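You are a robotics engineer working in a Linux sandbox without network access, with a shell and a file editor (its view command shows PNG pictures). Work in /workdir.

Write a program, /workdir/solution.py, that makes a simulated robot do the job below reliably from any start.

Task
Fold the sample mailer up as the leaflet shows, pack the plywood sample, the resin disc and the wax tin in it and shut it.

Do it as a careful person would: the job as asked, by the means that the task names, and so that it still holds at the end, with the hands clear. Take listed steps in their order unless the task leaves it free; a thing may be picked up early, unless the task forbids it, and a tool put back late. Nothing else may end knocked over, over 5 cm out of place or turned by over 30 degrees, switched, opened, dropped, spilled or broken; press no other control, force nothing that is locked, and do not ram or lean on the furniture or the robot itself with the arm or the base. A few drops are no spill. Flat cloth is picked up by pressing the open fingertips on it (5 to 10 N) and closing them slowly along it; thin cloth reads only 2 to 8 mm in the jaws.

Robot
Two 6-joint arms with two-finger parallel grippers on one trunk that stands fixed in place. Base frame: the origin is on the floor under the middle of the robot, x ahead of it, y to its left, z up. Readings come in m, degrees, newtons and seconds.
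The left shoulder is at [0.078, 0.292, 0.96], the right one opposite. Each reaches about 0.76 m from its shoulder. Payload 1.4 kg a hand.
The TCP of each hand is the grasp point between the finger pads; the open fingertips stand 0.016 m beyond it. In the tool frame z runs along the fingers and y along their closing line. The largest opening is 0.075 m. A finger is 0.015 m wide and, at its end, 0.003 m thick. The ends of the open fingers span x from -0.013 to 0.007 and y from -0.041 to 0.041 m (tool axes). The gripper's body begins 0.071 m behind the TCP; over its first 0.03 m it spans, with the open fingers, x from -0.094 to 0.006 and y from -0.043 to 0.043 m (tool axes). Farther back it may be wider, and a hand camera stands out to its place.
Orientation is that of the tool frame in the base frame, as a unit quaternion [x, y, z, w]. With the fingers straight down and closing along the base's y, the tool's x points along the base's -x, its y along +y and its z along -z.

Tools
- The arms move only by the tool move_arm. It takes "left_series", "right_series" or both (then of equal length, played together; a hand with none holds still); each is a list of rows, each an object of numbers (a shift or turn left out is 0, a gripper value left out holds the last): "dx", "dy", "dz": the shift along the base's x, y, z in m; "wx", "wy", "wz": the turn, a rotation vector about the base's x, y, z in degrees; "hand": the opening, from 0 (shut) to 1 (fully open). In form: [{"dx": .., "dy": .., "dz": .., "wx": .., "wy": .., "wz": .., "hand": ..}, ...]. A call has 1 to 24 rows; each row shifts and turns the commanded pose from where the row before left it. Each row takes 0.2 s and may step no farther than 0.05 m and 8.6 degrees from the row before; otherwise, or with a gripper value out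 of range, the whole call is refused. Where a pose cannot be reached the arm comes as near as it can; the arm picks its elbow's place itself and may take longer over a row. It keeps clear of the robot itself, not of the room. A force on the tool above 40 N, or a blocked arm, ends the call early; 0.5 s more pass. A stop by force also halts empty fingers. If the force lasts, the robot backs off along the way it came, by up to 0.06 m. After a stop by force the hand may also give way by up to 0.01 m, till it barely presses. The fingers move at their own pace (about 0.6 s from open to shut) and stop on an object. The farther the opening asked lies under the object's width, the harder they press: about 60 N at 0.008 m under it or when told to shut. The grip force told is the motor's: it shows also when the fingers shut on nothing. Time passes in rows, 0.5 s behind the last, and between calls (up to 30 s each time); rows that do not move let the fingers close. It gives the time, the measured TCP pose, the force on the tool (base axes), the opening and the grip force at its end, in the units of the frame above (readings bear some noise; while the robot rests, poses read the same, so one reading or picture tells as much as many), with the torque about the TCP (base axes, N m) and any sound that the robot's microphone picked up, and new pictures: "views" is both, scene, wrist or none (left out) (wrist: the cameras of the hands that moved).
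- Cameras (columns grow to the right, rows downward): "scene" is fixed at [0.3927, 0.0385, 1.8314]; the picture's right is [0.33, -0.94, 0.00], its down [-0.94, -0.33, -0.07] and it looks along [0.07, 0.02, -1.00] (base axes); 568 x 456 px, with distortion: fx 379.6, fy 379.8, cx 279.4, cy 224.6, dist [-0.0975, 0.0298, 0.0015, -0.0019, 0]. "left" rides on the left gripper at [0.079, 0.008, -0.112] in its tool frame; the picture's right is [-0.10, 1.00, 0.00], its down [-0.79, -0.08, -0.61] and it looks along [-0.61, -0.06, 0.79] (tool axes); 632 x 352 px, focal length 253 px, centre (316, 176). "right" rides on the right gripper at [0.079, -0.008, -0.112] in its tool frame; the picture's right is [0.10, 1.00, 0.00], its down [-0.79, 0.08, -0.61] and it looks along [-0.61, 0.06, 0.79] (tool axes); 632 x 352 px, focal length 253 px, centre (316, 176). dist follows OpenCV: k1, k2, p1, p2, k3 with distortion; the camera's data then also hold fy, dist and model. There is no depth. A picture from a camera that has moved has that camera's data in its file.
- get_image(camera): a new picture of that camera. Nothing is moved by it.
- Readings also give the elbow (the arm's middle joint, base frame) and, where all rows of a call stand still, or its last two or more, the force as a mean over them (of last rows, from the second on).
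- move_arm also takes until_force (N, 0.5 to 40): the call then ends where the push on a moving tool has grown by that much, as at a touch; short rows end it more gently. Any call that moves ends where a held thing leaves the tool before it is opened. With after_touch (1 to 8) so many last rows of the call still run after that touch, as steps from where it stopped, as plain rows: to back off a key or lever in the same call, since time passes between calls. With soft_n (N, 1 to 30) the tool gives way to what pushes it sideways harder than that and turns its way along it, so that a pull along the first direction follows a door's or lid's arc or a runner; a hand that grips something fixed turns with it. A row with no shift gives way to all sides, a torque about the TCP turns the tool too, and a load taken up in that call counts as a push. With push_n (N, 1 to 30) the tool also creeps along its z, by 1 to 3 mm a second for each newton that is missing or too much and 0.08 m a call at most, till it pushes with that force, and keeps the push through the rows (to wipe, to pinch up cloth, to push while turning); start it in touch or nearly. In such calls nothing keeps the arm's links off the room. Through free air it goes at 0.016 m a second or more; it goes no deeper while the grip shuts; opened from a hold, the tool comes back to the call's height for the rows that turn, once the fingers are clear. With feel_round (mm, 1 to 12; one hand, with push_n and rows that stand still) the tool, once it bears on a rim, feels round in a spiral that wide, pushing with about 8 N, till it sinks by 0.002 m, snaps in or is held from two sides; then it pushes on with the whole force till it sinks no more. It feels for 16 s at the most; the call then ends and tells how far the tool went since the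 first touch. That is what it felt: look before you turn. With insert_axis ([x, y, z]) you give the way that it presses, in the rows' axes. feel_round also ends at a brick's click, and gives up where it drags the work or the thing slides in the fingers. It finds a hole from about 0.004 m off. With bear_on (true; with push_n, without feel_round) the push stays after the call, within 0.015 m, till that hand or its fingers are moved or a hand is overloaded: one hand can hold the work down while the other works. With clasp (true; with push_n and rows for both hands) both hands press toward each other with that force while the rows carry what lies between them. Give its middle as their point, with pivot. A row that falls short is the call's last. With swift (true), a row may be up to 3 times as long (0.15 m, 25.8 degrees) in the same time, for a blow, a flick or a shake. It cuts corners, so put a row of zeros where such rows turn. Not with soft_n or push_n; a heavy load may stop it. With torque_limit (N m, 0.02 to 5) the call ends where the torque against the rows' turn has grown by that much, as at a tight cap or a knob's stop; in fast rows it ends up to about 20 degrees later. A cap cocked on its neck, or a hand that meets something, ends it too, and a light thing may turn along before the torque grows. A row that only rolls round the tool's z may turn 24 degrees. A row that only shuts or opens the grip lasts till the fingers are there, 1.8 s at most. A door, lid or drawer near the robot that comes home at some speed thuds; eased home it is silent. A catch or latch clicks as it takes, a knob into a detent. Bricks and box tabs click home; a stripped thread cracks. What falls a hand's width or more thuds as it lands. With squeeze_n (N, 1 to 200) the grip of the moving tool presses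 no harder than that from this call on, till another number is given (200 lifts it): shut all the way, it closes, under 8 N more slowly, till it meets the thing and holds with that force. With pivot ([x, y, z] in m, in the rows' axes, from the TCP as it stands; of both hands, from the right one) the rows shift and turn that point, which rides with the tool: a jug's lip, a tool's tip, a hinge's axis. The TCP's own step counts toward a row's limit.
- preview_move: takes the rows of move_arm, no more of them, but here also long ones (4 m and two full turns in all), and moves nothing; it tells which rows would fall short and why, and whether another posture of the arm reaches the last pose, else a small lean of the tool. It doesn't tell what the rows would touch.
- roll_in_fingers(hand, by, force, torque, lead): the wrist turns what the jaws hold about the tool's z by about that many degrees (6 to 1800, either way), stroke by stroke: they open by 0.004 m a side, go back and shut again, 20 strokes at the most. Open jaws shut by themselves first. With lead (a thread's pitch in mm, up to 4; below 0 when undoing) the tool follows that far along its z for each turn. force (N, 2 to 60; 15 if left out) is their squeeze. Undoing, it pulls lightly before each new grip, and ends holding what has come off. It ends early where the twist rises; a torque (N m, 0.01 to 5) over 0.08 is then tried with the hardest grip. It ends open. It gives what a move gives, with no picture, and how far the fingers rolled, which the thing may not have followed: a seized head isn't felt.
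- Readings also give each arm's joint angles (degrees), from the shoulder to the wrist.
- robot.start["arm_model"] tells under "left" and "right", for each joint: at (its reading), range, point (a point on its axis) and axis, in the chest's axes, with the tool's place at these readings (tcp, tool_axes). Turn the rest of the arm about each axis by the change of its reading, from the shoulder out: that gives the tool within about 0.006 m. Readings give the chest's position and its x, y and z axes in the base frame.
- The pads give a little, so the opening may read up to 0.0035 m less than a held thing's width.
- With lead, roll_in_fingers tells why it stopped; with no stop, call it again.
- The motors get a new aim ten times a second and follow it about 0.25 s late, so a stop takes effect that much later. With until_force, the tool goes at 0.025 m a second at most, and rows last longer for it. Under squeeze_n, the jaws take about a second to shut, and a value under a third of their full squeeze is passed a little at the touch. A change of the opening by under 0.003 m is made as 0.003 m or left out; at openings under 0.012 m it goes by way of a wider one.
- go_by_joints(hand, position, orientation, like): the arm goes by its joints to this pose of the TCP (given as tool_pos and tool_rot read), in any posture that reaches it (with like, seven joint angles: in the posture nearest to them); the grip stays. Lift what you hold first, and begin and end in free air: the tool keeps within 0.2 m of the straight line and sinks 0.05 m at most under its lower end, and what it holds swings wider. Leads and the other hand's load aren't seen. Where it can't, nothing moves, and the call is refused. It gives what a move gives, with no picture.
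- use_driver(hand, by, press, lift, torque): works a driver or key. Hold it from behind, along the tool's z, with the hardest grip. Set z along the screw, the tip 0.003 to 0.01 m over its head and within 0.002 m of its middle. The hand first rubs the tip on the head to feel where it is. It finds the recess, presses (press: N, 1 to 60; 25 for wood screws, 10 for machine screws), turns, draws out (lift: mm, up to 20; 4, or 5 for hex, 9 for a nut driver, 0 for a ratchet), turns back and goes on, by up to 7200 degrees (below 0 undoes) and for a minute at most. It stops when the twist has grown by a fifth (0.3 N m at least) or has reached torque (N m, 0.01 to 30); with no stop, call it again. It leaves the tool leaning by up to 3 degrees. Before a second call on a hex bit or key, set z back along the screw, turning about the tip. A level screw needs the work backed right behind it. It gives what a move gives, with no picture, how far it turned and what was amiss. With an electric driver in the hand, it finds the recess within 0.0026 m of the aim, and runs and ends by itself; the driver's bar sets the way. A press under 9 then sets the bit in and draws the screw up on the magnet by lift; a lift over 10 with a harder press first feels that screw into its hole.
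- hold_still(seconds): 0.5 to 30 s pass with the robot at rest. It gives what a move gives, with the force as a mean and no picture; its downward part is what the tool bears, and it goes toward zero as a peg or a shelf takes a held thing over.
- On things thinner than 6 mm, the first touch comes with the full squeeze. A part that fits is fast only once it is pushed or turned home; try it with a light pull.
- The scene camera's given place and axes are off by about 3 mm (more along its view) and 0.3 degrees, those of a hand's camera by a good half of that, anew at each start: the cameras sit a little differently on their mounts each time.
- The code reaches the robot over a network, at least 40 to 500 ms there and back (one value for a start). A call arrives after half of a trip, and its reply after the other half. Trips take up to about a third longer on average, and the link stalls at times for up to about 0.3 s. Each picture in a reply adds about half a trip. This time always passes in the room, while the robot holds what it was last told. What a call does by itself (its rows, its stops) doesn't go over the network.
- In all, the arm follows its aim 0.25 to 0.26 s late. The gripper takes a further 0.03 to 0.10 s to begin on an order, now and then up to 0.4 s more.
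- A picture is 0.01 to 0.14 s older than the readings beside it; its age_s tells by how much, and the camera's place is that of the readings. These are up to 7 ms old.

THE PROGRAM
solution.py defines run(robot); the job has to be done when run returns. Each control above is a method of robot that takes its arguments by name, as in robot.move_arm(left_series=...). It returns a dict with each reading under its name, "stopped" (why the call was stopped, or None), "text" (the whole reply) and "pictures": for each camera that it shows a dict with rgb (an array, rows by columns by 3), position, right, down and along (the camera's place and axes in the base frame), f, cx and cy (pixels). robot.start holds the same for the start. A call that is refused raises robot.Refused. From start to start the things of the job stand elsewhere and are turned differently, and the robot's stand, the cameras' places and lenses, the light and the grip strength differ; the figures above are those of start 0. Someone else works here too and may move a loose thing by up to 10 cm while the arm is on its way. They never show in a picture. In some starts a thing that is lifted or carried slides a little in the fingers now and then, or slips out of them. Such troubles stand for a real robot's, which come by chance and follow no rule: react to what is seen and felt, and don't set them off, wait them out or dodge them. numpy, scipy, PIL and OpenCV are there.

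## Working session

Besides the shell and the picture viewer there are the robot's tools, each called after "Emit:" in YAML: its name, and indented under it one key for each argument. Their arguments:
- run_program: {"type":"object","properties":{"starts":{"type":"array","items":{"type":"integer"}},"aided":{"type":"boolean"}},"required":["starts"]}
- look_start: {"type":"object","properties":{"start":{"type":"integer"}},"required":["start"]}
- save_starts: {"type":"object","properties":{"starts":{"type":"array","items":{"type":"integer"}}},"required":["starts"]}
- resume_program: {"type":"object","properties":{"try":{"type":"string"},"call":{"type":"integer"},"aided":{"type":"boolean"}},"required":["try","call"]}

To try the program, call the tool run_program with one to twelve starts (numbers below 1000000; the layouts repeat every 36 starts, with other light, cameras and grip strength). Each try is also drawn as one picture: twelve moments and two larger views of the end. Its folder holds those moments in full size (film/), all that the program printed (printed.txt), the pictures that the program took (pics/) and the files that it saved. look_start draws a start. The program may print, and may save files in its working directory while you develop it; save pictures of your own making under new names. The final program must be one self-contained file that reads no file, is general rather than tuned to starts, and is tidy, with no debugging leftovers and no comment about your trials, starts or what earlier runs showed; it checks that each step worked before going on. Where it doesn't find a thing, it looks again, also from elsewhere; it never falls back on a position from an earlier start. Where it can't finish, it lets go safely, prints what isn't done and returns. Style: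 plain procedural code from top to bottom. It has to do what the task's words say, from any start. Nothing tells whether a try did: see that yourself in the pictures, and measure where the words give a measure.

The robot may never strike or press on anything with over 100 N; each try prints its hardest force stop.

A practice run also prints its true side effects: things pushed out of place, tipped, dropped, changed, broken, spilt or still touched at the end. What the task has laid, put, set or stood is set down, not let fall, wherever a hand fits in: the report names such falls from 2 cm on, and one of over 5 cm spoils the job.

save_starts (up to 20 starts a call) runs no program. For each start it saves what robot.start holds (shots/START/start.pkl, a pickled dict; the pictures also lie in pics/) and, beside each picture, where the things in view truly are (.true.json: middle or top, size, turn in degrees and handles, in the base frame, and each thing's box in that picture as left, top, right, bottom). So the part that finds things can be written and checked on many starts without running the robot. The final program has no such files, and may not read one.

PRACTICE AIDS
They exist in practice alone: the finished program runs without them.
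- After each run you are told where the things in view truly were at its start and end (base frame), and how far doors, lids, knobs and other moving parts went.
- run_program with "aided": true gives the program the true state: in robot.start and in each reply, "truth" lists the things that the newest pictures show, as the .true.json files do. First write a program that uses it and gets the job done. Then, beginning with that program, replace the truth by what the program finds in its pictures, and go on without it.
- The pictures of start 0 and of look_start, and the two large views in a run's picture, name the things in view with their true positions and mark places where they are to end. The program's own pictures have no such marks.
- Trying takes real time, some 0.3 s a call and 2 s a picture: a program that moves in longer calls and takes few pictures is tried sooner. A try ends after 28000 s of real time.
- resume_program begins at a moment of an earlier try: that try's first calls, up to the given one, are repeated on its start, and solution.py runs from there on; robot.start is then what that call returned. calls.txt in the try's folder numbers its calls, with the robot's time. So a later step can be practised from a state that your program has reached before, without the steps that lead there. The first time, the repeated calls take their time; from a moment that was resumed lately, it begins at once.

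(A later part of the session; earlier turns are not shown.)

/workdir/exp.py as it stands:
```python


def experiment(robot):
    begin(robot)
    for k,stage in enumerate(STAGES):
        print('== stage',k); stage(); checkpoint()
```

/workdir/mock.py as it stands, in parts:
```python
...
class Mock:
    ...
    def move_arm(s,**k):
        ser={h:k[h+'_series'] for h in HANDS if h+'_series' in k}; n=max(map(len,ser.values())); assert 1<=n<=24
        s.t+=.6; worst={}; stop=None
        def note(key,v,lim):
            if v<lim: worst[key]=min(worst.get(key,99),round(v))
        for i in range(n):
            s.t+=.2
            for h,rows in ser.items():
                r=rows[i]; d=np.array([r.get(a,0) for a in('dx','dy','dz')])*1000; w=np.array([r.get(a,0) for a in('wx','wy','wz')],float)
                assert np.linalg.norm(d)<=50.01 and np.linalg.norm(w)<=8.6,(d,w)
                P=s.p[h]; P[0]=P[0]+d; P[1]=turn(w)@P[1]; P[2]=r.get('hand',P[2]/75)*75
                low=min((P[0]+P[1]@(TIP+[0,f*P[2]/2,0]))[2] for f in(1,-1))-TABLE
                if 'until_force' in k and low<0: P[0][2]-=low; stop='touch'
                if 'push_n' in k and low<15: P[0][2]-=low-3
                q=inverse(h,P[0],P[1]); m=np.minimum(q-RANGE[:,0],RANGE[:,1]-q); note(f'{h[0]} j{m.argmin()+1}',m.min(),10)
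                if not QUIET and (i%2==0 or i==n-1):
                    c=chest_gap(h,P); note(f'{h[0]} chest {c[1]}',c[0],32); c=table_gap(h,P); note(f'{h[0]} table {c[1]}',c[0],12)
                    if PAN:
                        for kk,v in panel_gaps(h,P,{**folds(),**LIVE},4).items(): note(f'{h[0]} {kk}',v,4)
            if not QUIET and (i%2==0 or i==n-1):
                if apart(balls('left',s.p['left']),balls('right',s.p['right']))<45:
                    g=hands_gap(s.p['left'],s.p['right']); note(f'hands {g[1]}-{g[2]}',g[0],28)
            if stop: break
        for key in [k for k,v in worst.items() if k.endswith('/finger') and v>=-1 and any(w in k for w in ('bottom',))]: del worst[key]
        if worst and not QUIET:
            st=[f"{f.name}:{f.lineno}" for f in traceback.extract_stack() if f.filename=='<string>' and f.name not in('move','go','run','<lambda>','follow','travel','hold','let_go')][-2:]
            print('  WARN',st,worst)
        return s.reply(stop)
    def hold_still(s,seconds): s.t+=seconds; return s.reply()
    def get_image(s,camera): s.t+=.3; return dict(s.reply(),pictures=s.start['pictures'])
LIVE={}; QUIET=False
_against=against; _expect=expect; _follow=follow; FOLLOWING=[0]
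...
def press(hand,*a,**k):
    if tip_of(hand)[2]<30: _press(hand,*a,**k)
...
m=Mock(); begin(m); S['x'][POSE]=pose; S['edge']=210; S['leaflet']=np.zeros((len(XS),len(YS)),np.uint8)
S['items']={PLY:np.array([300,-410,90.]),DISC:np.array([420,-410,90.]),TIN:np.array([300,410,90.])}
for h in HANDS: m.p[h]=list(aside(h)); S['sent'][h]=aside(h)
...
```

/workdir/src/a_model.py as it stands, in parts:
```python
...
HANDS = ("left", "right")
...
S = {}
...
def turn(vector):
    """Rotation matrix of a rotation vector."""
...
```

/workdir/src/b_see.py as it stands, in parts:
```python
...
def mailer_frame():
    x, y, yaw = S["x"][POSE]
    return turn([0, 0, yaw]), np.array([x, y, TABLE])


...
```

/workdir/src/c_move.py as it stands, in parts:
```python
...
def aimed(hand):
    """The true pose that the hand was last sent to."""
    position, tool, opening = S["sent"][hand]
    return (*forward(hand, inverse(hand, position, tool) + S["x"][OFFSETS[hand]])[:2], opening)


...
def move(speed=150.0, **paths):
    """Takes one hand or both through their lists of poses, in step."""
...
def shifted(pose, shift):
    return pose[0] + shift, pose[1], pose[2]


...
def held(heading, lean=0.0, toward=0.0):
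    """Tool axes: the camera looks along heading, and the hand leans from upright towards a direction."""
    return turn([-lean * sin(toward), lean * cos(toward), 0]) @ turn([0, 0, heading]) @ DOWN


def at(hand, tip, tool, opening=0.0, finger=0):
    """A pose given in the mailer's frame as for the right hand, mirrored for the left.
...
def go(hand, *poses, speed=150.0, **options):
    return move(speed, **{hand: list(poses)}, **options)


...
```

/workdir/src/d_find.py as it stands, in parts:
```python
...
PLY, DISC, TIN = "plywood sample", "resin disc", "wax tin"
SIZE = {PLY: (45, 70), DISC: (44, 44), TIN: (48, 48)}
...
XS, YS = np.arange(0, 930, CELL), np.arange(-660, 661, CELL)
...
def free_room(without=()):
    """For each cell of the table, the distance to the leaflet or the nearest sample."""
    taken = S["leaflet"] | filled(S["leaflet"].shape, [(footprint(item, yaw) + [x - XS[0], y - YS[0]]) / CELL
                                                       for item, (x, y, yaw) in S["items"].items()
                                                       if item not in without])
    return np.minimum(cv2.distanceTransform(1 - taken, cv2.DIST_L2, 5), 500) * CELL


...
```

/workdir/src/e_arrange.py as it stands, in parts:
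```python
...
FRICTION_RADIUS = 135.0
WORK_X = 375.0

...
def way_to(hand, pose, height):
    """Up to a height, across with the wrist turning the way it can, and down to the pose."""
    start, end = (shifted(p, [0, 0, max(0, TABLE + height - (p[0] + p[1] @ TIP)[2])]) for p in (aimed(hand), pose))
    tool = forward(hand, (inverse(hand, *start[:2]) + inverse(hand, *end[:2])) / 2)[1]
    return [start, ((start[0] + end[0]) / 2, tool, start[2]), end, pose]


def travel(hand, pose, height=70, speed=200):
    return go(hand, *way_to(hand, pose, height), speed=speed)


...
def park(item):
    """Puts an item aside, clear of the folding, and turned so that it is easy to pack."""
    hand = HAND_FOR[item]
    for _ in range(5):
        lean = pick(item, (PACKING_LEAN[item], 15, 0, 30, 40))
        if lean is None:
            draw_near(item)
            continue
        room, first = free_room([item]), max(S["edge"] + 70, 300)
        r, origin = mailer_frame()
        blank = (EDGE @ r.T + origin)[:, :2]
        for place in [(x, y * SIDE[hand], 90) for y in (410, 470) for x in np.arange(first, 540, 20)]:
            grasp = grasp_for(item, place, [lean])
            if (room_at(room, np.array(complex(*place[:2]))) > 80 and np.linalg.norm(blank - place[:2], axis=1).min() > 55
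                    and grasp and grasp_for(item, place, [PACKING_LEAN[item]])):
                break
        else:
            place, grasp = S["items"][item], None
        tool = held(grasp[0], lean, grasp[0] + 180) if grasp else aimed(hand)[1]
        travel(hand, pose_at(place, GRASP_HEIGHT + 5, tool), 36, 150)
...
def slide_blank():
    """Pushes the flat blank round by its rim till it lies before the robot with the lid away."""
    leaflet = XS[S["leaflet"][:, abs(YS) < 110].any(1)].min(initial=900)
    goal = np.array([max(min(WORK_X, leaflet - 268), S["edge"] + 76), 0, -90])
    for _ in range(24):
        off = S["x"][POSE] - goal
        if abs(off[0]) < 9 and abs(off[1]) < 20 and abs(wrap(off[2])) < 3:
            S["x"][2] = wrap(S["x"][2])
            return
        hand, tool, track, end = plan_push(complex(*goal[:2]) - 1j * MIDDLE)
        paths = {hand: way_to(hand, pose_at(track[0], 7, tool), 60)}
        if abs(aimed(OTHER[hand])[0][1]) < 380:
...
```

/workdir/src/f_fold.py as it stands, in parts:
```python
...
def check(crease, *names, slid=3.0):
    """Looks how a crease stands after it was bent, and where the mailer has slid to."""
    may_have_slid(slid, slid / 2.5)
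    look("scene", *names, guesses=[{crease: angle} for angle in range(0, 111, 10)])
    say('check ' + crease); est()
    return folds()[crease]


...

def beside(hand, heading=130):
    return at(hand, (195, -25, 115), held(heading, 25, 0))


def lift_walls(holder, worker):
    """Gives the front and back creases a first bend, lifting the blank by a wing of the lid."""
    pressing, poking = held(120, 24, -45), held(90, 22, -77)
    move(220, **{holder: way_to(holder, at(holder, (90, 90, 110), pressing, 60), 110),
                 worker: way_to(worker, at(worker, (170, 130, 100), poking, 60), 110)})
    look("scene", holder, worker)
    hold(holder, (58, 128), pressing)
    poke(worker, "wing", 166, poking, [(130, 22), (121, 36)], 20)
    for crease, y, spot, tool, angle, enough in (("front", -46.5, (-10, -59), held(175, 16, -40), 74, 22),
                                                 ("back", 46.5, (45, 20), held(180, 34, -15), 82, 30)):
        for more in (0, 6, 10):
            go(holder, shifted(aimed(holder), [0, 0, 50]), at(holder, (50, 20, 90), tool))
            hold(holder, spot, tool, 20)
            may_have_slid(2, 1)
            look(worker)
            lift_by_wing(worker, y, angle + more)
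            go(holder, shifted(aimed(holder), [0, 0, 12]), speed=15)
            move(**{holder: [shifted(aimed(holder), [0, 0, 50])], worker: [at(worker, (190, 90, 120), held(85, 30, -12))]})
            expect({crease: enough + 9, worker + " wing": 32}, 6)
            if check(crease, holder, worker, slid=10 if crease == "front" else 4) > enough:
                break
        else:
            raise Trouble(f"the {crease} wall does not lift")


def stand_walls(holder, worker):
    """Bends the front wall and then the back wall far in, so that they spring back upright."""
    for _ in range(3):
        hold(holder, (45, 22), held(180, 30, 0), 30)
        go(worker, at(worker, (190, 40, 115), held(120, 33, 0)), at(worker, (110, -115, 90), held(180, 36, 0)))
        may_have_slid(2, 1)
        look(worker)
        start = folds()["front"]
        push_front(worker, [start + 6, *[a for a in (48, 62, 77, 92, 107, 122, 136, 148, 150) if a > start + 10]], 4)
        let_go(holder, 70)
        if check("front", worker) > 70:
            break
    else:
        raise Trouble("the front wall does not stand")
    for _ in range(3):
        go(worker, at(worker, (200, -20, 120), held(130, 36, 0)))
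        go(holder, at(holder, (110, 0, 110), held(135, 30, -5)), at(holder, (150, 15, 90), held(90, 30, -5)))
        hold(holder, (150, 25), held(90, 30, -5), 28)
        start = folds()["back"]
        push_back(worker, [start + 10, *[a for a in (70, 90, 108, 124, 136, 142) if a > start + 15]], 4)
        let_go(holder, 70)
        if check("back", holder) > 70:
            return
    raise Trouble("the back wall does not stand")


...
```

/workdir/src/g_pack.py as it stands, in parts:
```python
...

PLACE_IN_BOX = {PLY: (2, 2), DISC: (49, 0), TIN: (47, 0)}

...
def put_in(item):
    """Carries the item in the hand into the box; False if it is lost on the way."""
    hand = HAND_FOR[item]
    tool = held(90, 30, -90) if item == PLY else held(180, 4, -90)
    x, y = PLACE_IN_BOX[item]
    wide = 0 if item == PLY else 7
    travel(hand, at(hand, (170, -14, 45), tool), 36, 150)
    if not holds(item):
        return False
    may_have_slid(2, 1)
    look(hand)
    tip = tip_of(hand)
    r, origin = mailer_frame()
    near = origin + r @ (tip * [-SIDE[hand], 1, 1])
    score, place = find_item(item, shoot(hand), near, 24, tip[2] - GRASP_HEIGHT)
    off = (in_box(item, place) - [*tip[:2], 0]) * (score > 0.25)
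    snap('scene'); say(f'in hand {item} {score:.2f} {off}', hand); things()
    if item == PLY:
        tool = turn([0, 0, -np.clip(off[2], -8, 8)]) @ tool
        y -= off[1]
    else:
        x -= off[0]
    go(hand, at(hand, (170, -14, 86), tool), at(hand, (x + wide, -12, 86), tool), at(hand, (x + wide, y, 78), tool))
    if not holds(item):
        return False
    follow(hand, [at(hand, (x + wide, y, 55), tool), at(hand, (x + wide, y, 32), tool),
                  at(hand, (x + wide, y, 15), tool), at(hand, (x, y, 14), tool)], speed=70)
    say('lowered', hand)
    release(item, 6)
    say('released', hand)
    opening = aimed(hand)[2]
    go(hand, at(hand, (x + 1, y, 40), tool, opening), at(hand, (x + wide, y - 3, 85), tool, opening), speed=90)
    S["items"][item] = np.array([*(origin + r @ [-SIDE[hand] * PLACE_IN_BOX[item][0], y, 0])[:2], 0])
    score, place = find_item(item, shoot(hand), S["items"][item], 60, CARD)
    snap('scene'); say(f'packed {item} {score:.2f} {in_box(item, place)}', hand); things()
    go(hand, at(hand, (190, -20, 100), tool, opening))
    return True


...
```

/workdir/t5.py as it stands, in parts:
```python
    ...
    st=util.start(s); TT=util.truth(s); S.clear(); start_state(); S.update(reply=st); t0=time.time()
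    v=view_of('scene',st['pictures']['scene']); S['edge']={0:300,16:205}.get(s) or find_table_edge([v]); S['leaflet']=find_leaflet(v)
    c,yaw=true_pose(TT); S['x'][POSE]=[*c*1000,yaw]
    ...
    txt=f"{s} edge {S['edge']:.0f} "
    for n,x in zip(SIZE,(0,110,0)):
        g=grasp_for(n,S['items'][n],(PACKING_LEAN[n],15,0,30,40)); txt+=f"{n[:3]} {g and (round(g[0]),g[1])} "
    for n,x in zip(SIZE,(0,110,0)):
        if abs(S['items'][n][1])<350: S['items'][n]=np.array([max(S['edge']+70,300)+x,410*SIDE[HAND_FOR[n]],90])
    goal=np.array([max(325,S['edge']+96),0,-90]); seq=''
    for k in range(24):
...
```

```bash
cd /workdir && python3 - <<'E'
s=open('src/g_pack.py').read()
s=s.replace("PLACE_IN_BOX = {PLY: (2, 2), DISC: (49, 0), TIN: (47, 0)}","PLACE_IN_BOX = {PLY: (2, 2), DISC: (49, 9), TIN: (47, 9)}")
s=s.replace("held(180, 4, -90)","held(180, 11, -90)")
s=s.replace("    travel(hand, at(hand, (170, -14, 45), tool), 36, 150)\n","""    travel(hand, at(hand, (300, -18, 36), turn([0, 0, -25 * (item != PLY)]) @ tool), 36, 150)
    go(hand, at(hand, (185, -18, 45), tool))
""")
s=s.replace("go(hand, at(hand, (170, -14, 86), tool), at(hand, (x + wide, -12, 86), tool), at(hand, (x + wide, y, 78), tool))","go(hand, at(hand, (150, -18, 86), tool), at(hand, (x + wide, -12, 86), tool), at(hand, (x + wide, y, 78), tool))")
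s=s.replace("    go(hand, at(hand, (190, -20, 100), tool, opening))\n","    go(hand, at(hand, (x + wide, -15, 95), tool, opening), at(hand, (250, -15, 100), held(130 - 40 * (item == PLY), 20, -45), opening))\n")
open('src/g_pack.py','w').write(s)
s=open('src/e_arrange.py').read()
s=s.replace("WORK_X = 375.0","WORK_X = 398.0")
s=s.replace('room, first = free_room([item]), max(S["edge"] + 70, 300)','room, first = free_room([item]), max(S["edge"] + 65, 380 if item == PLY else 280)')
s=s.replace("np.arange(first, 540, 20)","np.arange(first, 560, 20)")
s=s.replace("leaflet - 268), S[\"edge\"] + 76)","leaflet - 266), S[\"edge\"] + 76)")
open('src/e_arrange.py','w').write(s)
s=open('src/f_fold.py').read()
s=s.replace('''def stand_walls(holder, worker):
    """Bends the front wall and then the back wall far in, so that they spring back upright."""
''','''def make_room():
    """Shoves a blank that lies too near the chest away from it, by the front edges of both side walls."""
    tool = held(70, 14, 60)
    for _ in range(3):
        if S["x"][0] > WORK_X - 16:
            return
        way = mailer_frame()[0] @ [0, WORK_X - S["x"][0] + 14, 0]
        move(**{hand: way_to(hand, at(hand, (190, -60, 7), tool), 100) for hand in HANDS})
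        for hand in HANDS:
            press(hand, 8, 3)
        move(60, **{hand: [shifted(aimed(hand), way - [0, 0, 2])] for hand in HANDS})
        move(**{hand: [shifted(aimed(hand), [-10, 0, 100])] for hand in HANDS})
        S["x"][0] = WORK_X - 3
        check("front", *HANDS, slid=10)


def stand_walls(holder, worker):
    """Bends the front wall and then the back wall far in, so that they spring back upright."""
    make_room()
    move(**{holder: [at(holder, (150, 0, 100), held(160, 30, 0))], worker: [at(worker, (190, -20, 110), held(130, 33, 0))]})
''')
s=s.replace("go(worker, at(worker, (190, 40, 115), held(120, 33, 0)), at(worker, (110, -115, 90), held(180, 36, 0)))","go(worker, at(worker, (110, -112, 90), held(180, 36, 0)))")
i=s.index('def beside'); j=s.index('def lift_walls'); s=s[:i]+s[j:]
open('src/f_fold.py','w').write(s)
s=open('mock.py').read()
s=s.replace("            print('  WARN',st,worst)\n","""            for kk,v in worst.items(): WARN.setdefault(st[0].split(':')[0]+'>'+st[-1] if len(st)>1 and not st[-1].startswith('press') else st[0],{}).setdefault(kk,[]).append(v)
""").replace("LIVE={}; QUIET=False","LIVE={}; QUIET=False; WARN={}").replace("    stage()\n","""    stage()
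    for w,d in WARN.items(): print('  ',w,{kk:min(v) for kk,v in d.items()})
    WARN.clear()
""").replace("PLY:np.array([300,-410,90.]),DISC:np.array([420,-410,90.])","PLY:np.array([380,-410,90.]),DISC:np.array([280,-410,90.])")
open('mock.py','w').write(s)
s=open('t5.py').read()
s=s.replace("S['edge']={0:300,16:205}.get(s) or","S['edge']={0:305,16:180,3:180,27:180}.get(s) or").replace("zip(SIZE,(0,110,0)):\n        if abs","zip(SIZE,(0,110,0)):\n        if abs").replace("max(S['edge']+70,300)+x","max(S['edge']+65,380)+x")
s=s.replace("goal=np.array([max(325,S['edge']+96),0,-90])","goal=np.array([max(min(WORK_X,XS[S['leaflet'][:,abs(YS)<110].any(1)].min(initial=900)-266),S['edge']+76),0,-90]); txt+=f'goal {goal[0]:.0f}'")
open('t5.py','w').write(s)
E
./build.sh exp.py; python3 mock.py 398 0 -90;  python3 mock.py 330 0 -90 -s12; python3 mock.py 398 0 -90 -p -s7;  python3 t5.py | cut -c1-170
```

```text
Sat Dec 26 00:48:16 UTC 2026
stage 1
   lift_walls>lift_by_wing:1174 {'hands finger-yawmotor': 26}
stage 2
stage 3
stage 4
stage 5
stage 6
stage 7
stage 8
mock ok, sim time 518
stage 1
   lift_walls:1352 {'r chest wrist': 32}
   lift_walls:1356 {'r chest wrist': 32}
stage 2
mock ok, sim time 141
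stage 7
   pack>put_in:1502 {'r flap/yawmotor': -3, 'l flap/yawmotor': -3}
   release:965 {'r flap/yawmotor': -3, 'l flap/yawmotor': -3}
   put_in>release:966 {'r front/finger': -1, 'r flap/yawmotor': -3, 'l front/finger': -1, 'l flap/yawmotor': -3}
   pack>put_in:1508 {'r flap/yawmotor': -3, 'l front/finger': 2, 'l flap/yawmotor': -3}
mock ok, sim time 435
0 edge 305 ply (26, 30) res (77, 0) wax (-42, 0) goal 398 yaw -11 n 4  l142 l107 r242 r24 [-0.8  2.4 -0. ] 3s
1 edge 262 ply (15, 30) res (95, 0) wax (-52, 0) goal 398 yaw -91 n 3  l107 r54 l37 [-0.1 -0.3 -0. ] 2s
2 edge 250 ply (-16, 30) res (60, 0) wax (-57, 0) goal 398 yaw 145 n 5  l243 r244 r187 r108 l77 [-7.8  2.9 -0.7] 4s
3 edge 180 ply (93, 30) res (63, 30) wax (-31, 0) goal 370 yaw -143 n 5  l142 l142 l77 l54 r37 [ 3.3 16.6  0.1] 4s
4 edge 218 ply (60, 30) res (93, 0) wax (-34, 0) goal 398 yaw -102 n 3  l107 l54 l24 [-0.5  3.1  0.1] 3s
5 edge 300 ply (-31, 30) res (65, 0) wax (-63, 0) goal 398 yaw -69 n 2  r107 r54 [-2.1 10.3 -0.9] 1s
6 edge 262 ply (-12, 30) res (92, 0) wax (-40, 0) goal 398 yaw -115 n 2  l188 l54 [-3.8 -2.9  2. ] 2s
7 edge 210 ply (57, 30) res (70, 0) wax (-55, 0) goal 394 yaw 164 n 4  l242 l143 l187 l24 [-3.9  2.1 -0.8] 3s
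8 edge 304 ply (30, 30) res (75, 0) wax (-43, 0) goal 398 yaw 40 n 1  r143 STUCK [-18.3 137.9 109.8] 1s
9 edge 310 ply (2, 30) res (97, 0) wax (-39, 0) goal 398 yaw -99 n 2  l107 l37 [-0.8  5.3 -0.5] 1s
10 edge 256 ply (30, 15) res (76, 0) wax (-38, 0) goal 398 yaw 24 n 5  l244 l242 l143 l142 r37 [-4.6  5.3  0.2] 5s
11 edge 180 ply (10, 30) res (60, 30) wax (-52, 0) goal 378 yaw -65 n 4  l243 r188 l107 r37 [ 3.  -2.7  0.6] 3s
12 edge 212 ply (-81, 30) res (74, 0) wax (-77, 0) goal 378 yaw -158 n 4  l242 l187 r37 r24 [-3.4 -5.3  0.4] 3s
13 edge 258 ply (12, 30) res (53, 40) wax (-61, 0) goal 398 yaw -78 n 1  l107 [-1.4  3.3  2.7] 1s
14 edge 266 ply (72, 15) res (91, 0) wax (-47, 0) goal 398 yaw -15 n 4  l187 r242 l107 r54 [  0.7 -11.2  -2.2] 2s
15 edge 208 ply (45, 30) res (113, 0) wax (-50, 0) goal 398 yaw -89 n 2  l77 l37 [-1.7  4.5  0.2] 2s
16 edge 180 ply (100, 30) res (74, 0) wax (-54, 0) goal 398 yaw 134 n 7  r143 l242 l243 l187 l107 r54 l37 [3.1 9.6 1.4] 6s
17 edge 302 ply (61, 30) res (18, 15) wax (-44, 0) goal 398 yaw 113 n 5  l243 r243 l143 l187 r54 [ 2.5 -5.8  0.8] 4s
18 edge 218 ply (-43, 15) res (81, 0) wax (-50, 0) goal 398 yaw -45 n 3  r187 l77 l37 [ 5.3 -8.4 -1.3] 2s
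19 edge 254 ply (-20, 30) res (79, 30) wax (-30, 15) goal 398 yaw -62 n 2  l107 r108 [-8.7 -2.1  1.4] 2s
20 edge 206 ply (-4, 0) res (77, 0) wax (-41, 0) goal 398 yaw -173 n 4  l244 l242 r77 l24 [-0.7  4.8  0.4] 3s
21 edge 208 ply (-246, 30) res (71, 0) wax (-24, 0) goal 350 yaw 88 n 6  l243 l188 l188 r242 l143 l37 [-5.   4.7  2. ] 5s
22 edge 254 ply (10, 30) res (75, 30) wax (-44, 0) goal 398 yaw -130 n 3  l244 r54 r24 [-0.8 -4.1  0.6] 2s
23 edge 194 ply (-42, 30) res (60, 0) wax (-85, 0) goal 374 yaw -86 n 3  l77 l77 l24 [-6.3  7.6 -0.5] 3s
24 edge 258 ply (36, 30) res (78, 15) wax (-40, 0) goal 390 yaw -101 n 2  l77 l37 [ 2.4  7.8 -0.9] 1s
25 edge 260 ply (-68, 30) res (64, 0) wax (-50, 0) goal 398 yaw -124 n 2  l244 r37 [-5.3  0.9 -0.7] 2s
26 edge 210 ply (-264, 30) res (83, 0) wax (-32, 0) goal 398 yaw -117 n 2  l188 l54 [ -1.  -12.   -1.7] 1s
27 edge 180 ply (87, 30) res (37, 0) wax None goal 334 yaw 104 n 7  l244 l187 l242 l189 r142 l108 r108 [ -4.9 -19.5  -1.6] 6s
28 edge 218 ply (72, 30) res (88, 0) wax (-36, 0) goal 398 yaw 81 n 6  r243 l243 l244 l188 r54 l54 [ 2.4 14.5 -0.4] 5s
29 edge 222 ply (31, 30) res (63, 0) wax (-60, 0) goal 398 yaw 20 n 4  r188 r243 r187 l54 [-6.1 -3.5  0.4] 4s
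30 edge 208 ply (-1, 30) res (83, 0) wax None goal 398 yaw -79 n 1  l143 [-1.8 -5.3 -1.2] 1s
31 edge 258 ply (-30, 30) res (81, 0) wax (-48, 0) goal 398 yaw -43 n 3  r188 l188 r37 [ 2.  -6.2  0.2] 3s
32 edge 264 ply (-61, 30) res (82, 30) wax (-74, 0) goal 398 yaw -78 n 2  l187 l37 [ 5.8 -2.1  0.9] 1s
33 edge 210 ply (30, 30) res (85, 0) wax (-40, 0) goal 398 yaw -70 n 2  l142 r54 [ 4.4 15.6 -0.6] 2s
34 edge 214 ply (88, 30) res (77, 0) wax (-40, 0) goal 398 yaw -105 n 2  l142 r54 [ 5.9  7.  -1.4] 1s
35 edge 354 ply None res (72, 15) wax (-41, 0) goal 430 yaw 110 n 6  l242 l244 r77 l143 l187 r77 [ 7.  -7.   1.4] 3s
```

```bash
cd /workdir && wc -l src/*.py exp.py && cat build.sh && cat exp.py
```

```text
  160 src/a_model.py
  326 src/b_see.py
  185 src/c_move.py
  138 src/d_find.py
  298 src/e_arrange.py
  354 src/f_fold.py
   65 src/g_pack.py
  110 src/h_shut.py
   28 src/y_main.py
   75 src/z_debug.py
    6 exp.py
 1745 total
#!/bin/bash
# build.sh exp.py : development build
cd /workdir; cat src/[a-y]_*.py src/z_debug.py $1 > solution.py; python3 -m py_compile solution.py && date


def experiment(robot):
    begin(robot)
    for k,stage in enumerate(STAGES):
        print('== stage',k); stage(); checkpoint()
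```

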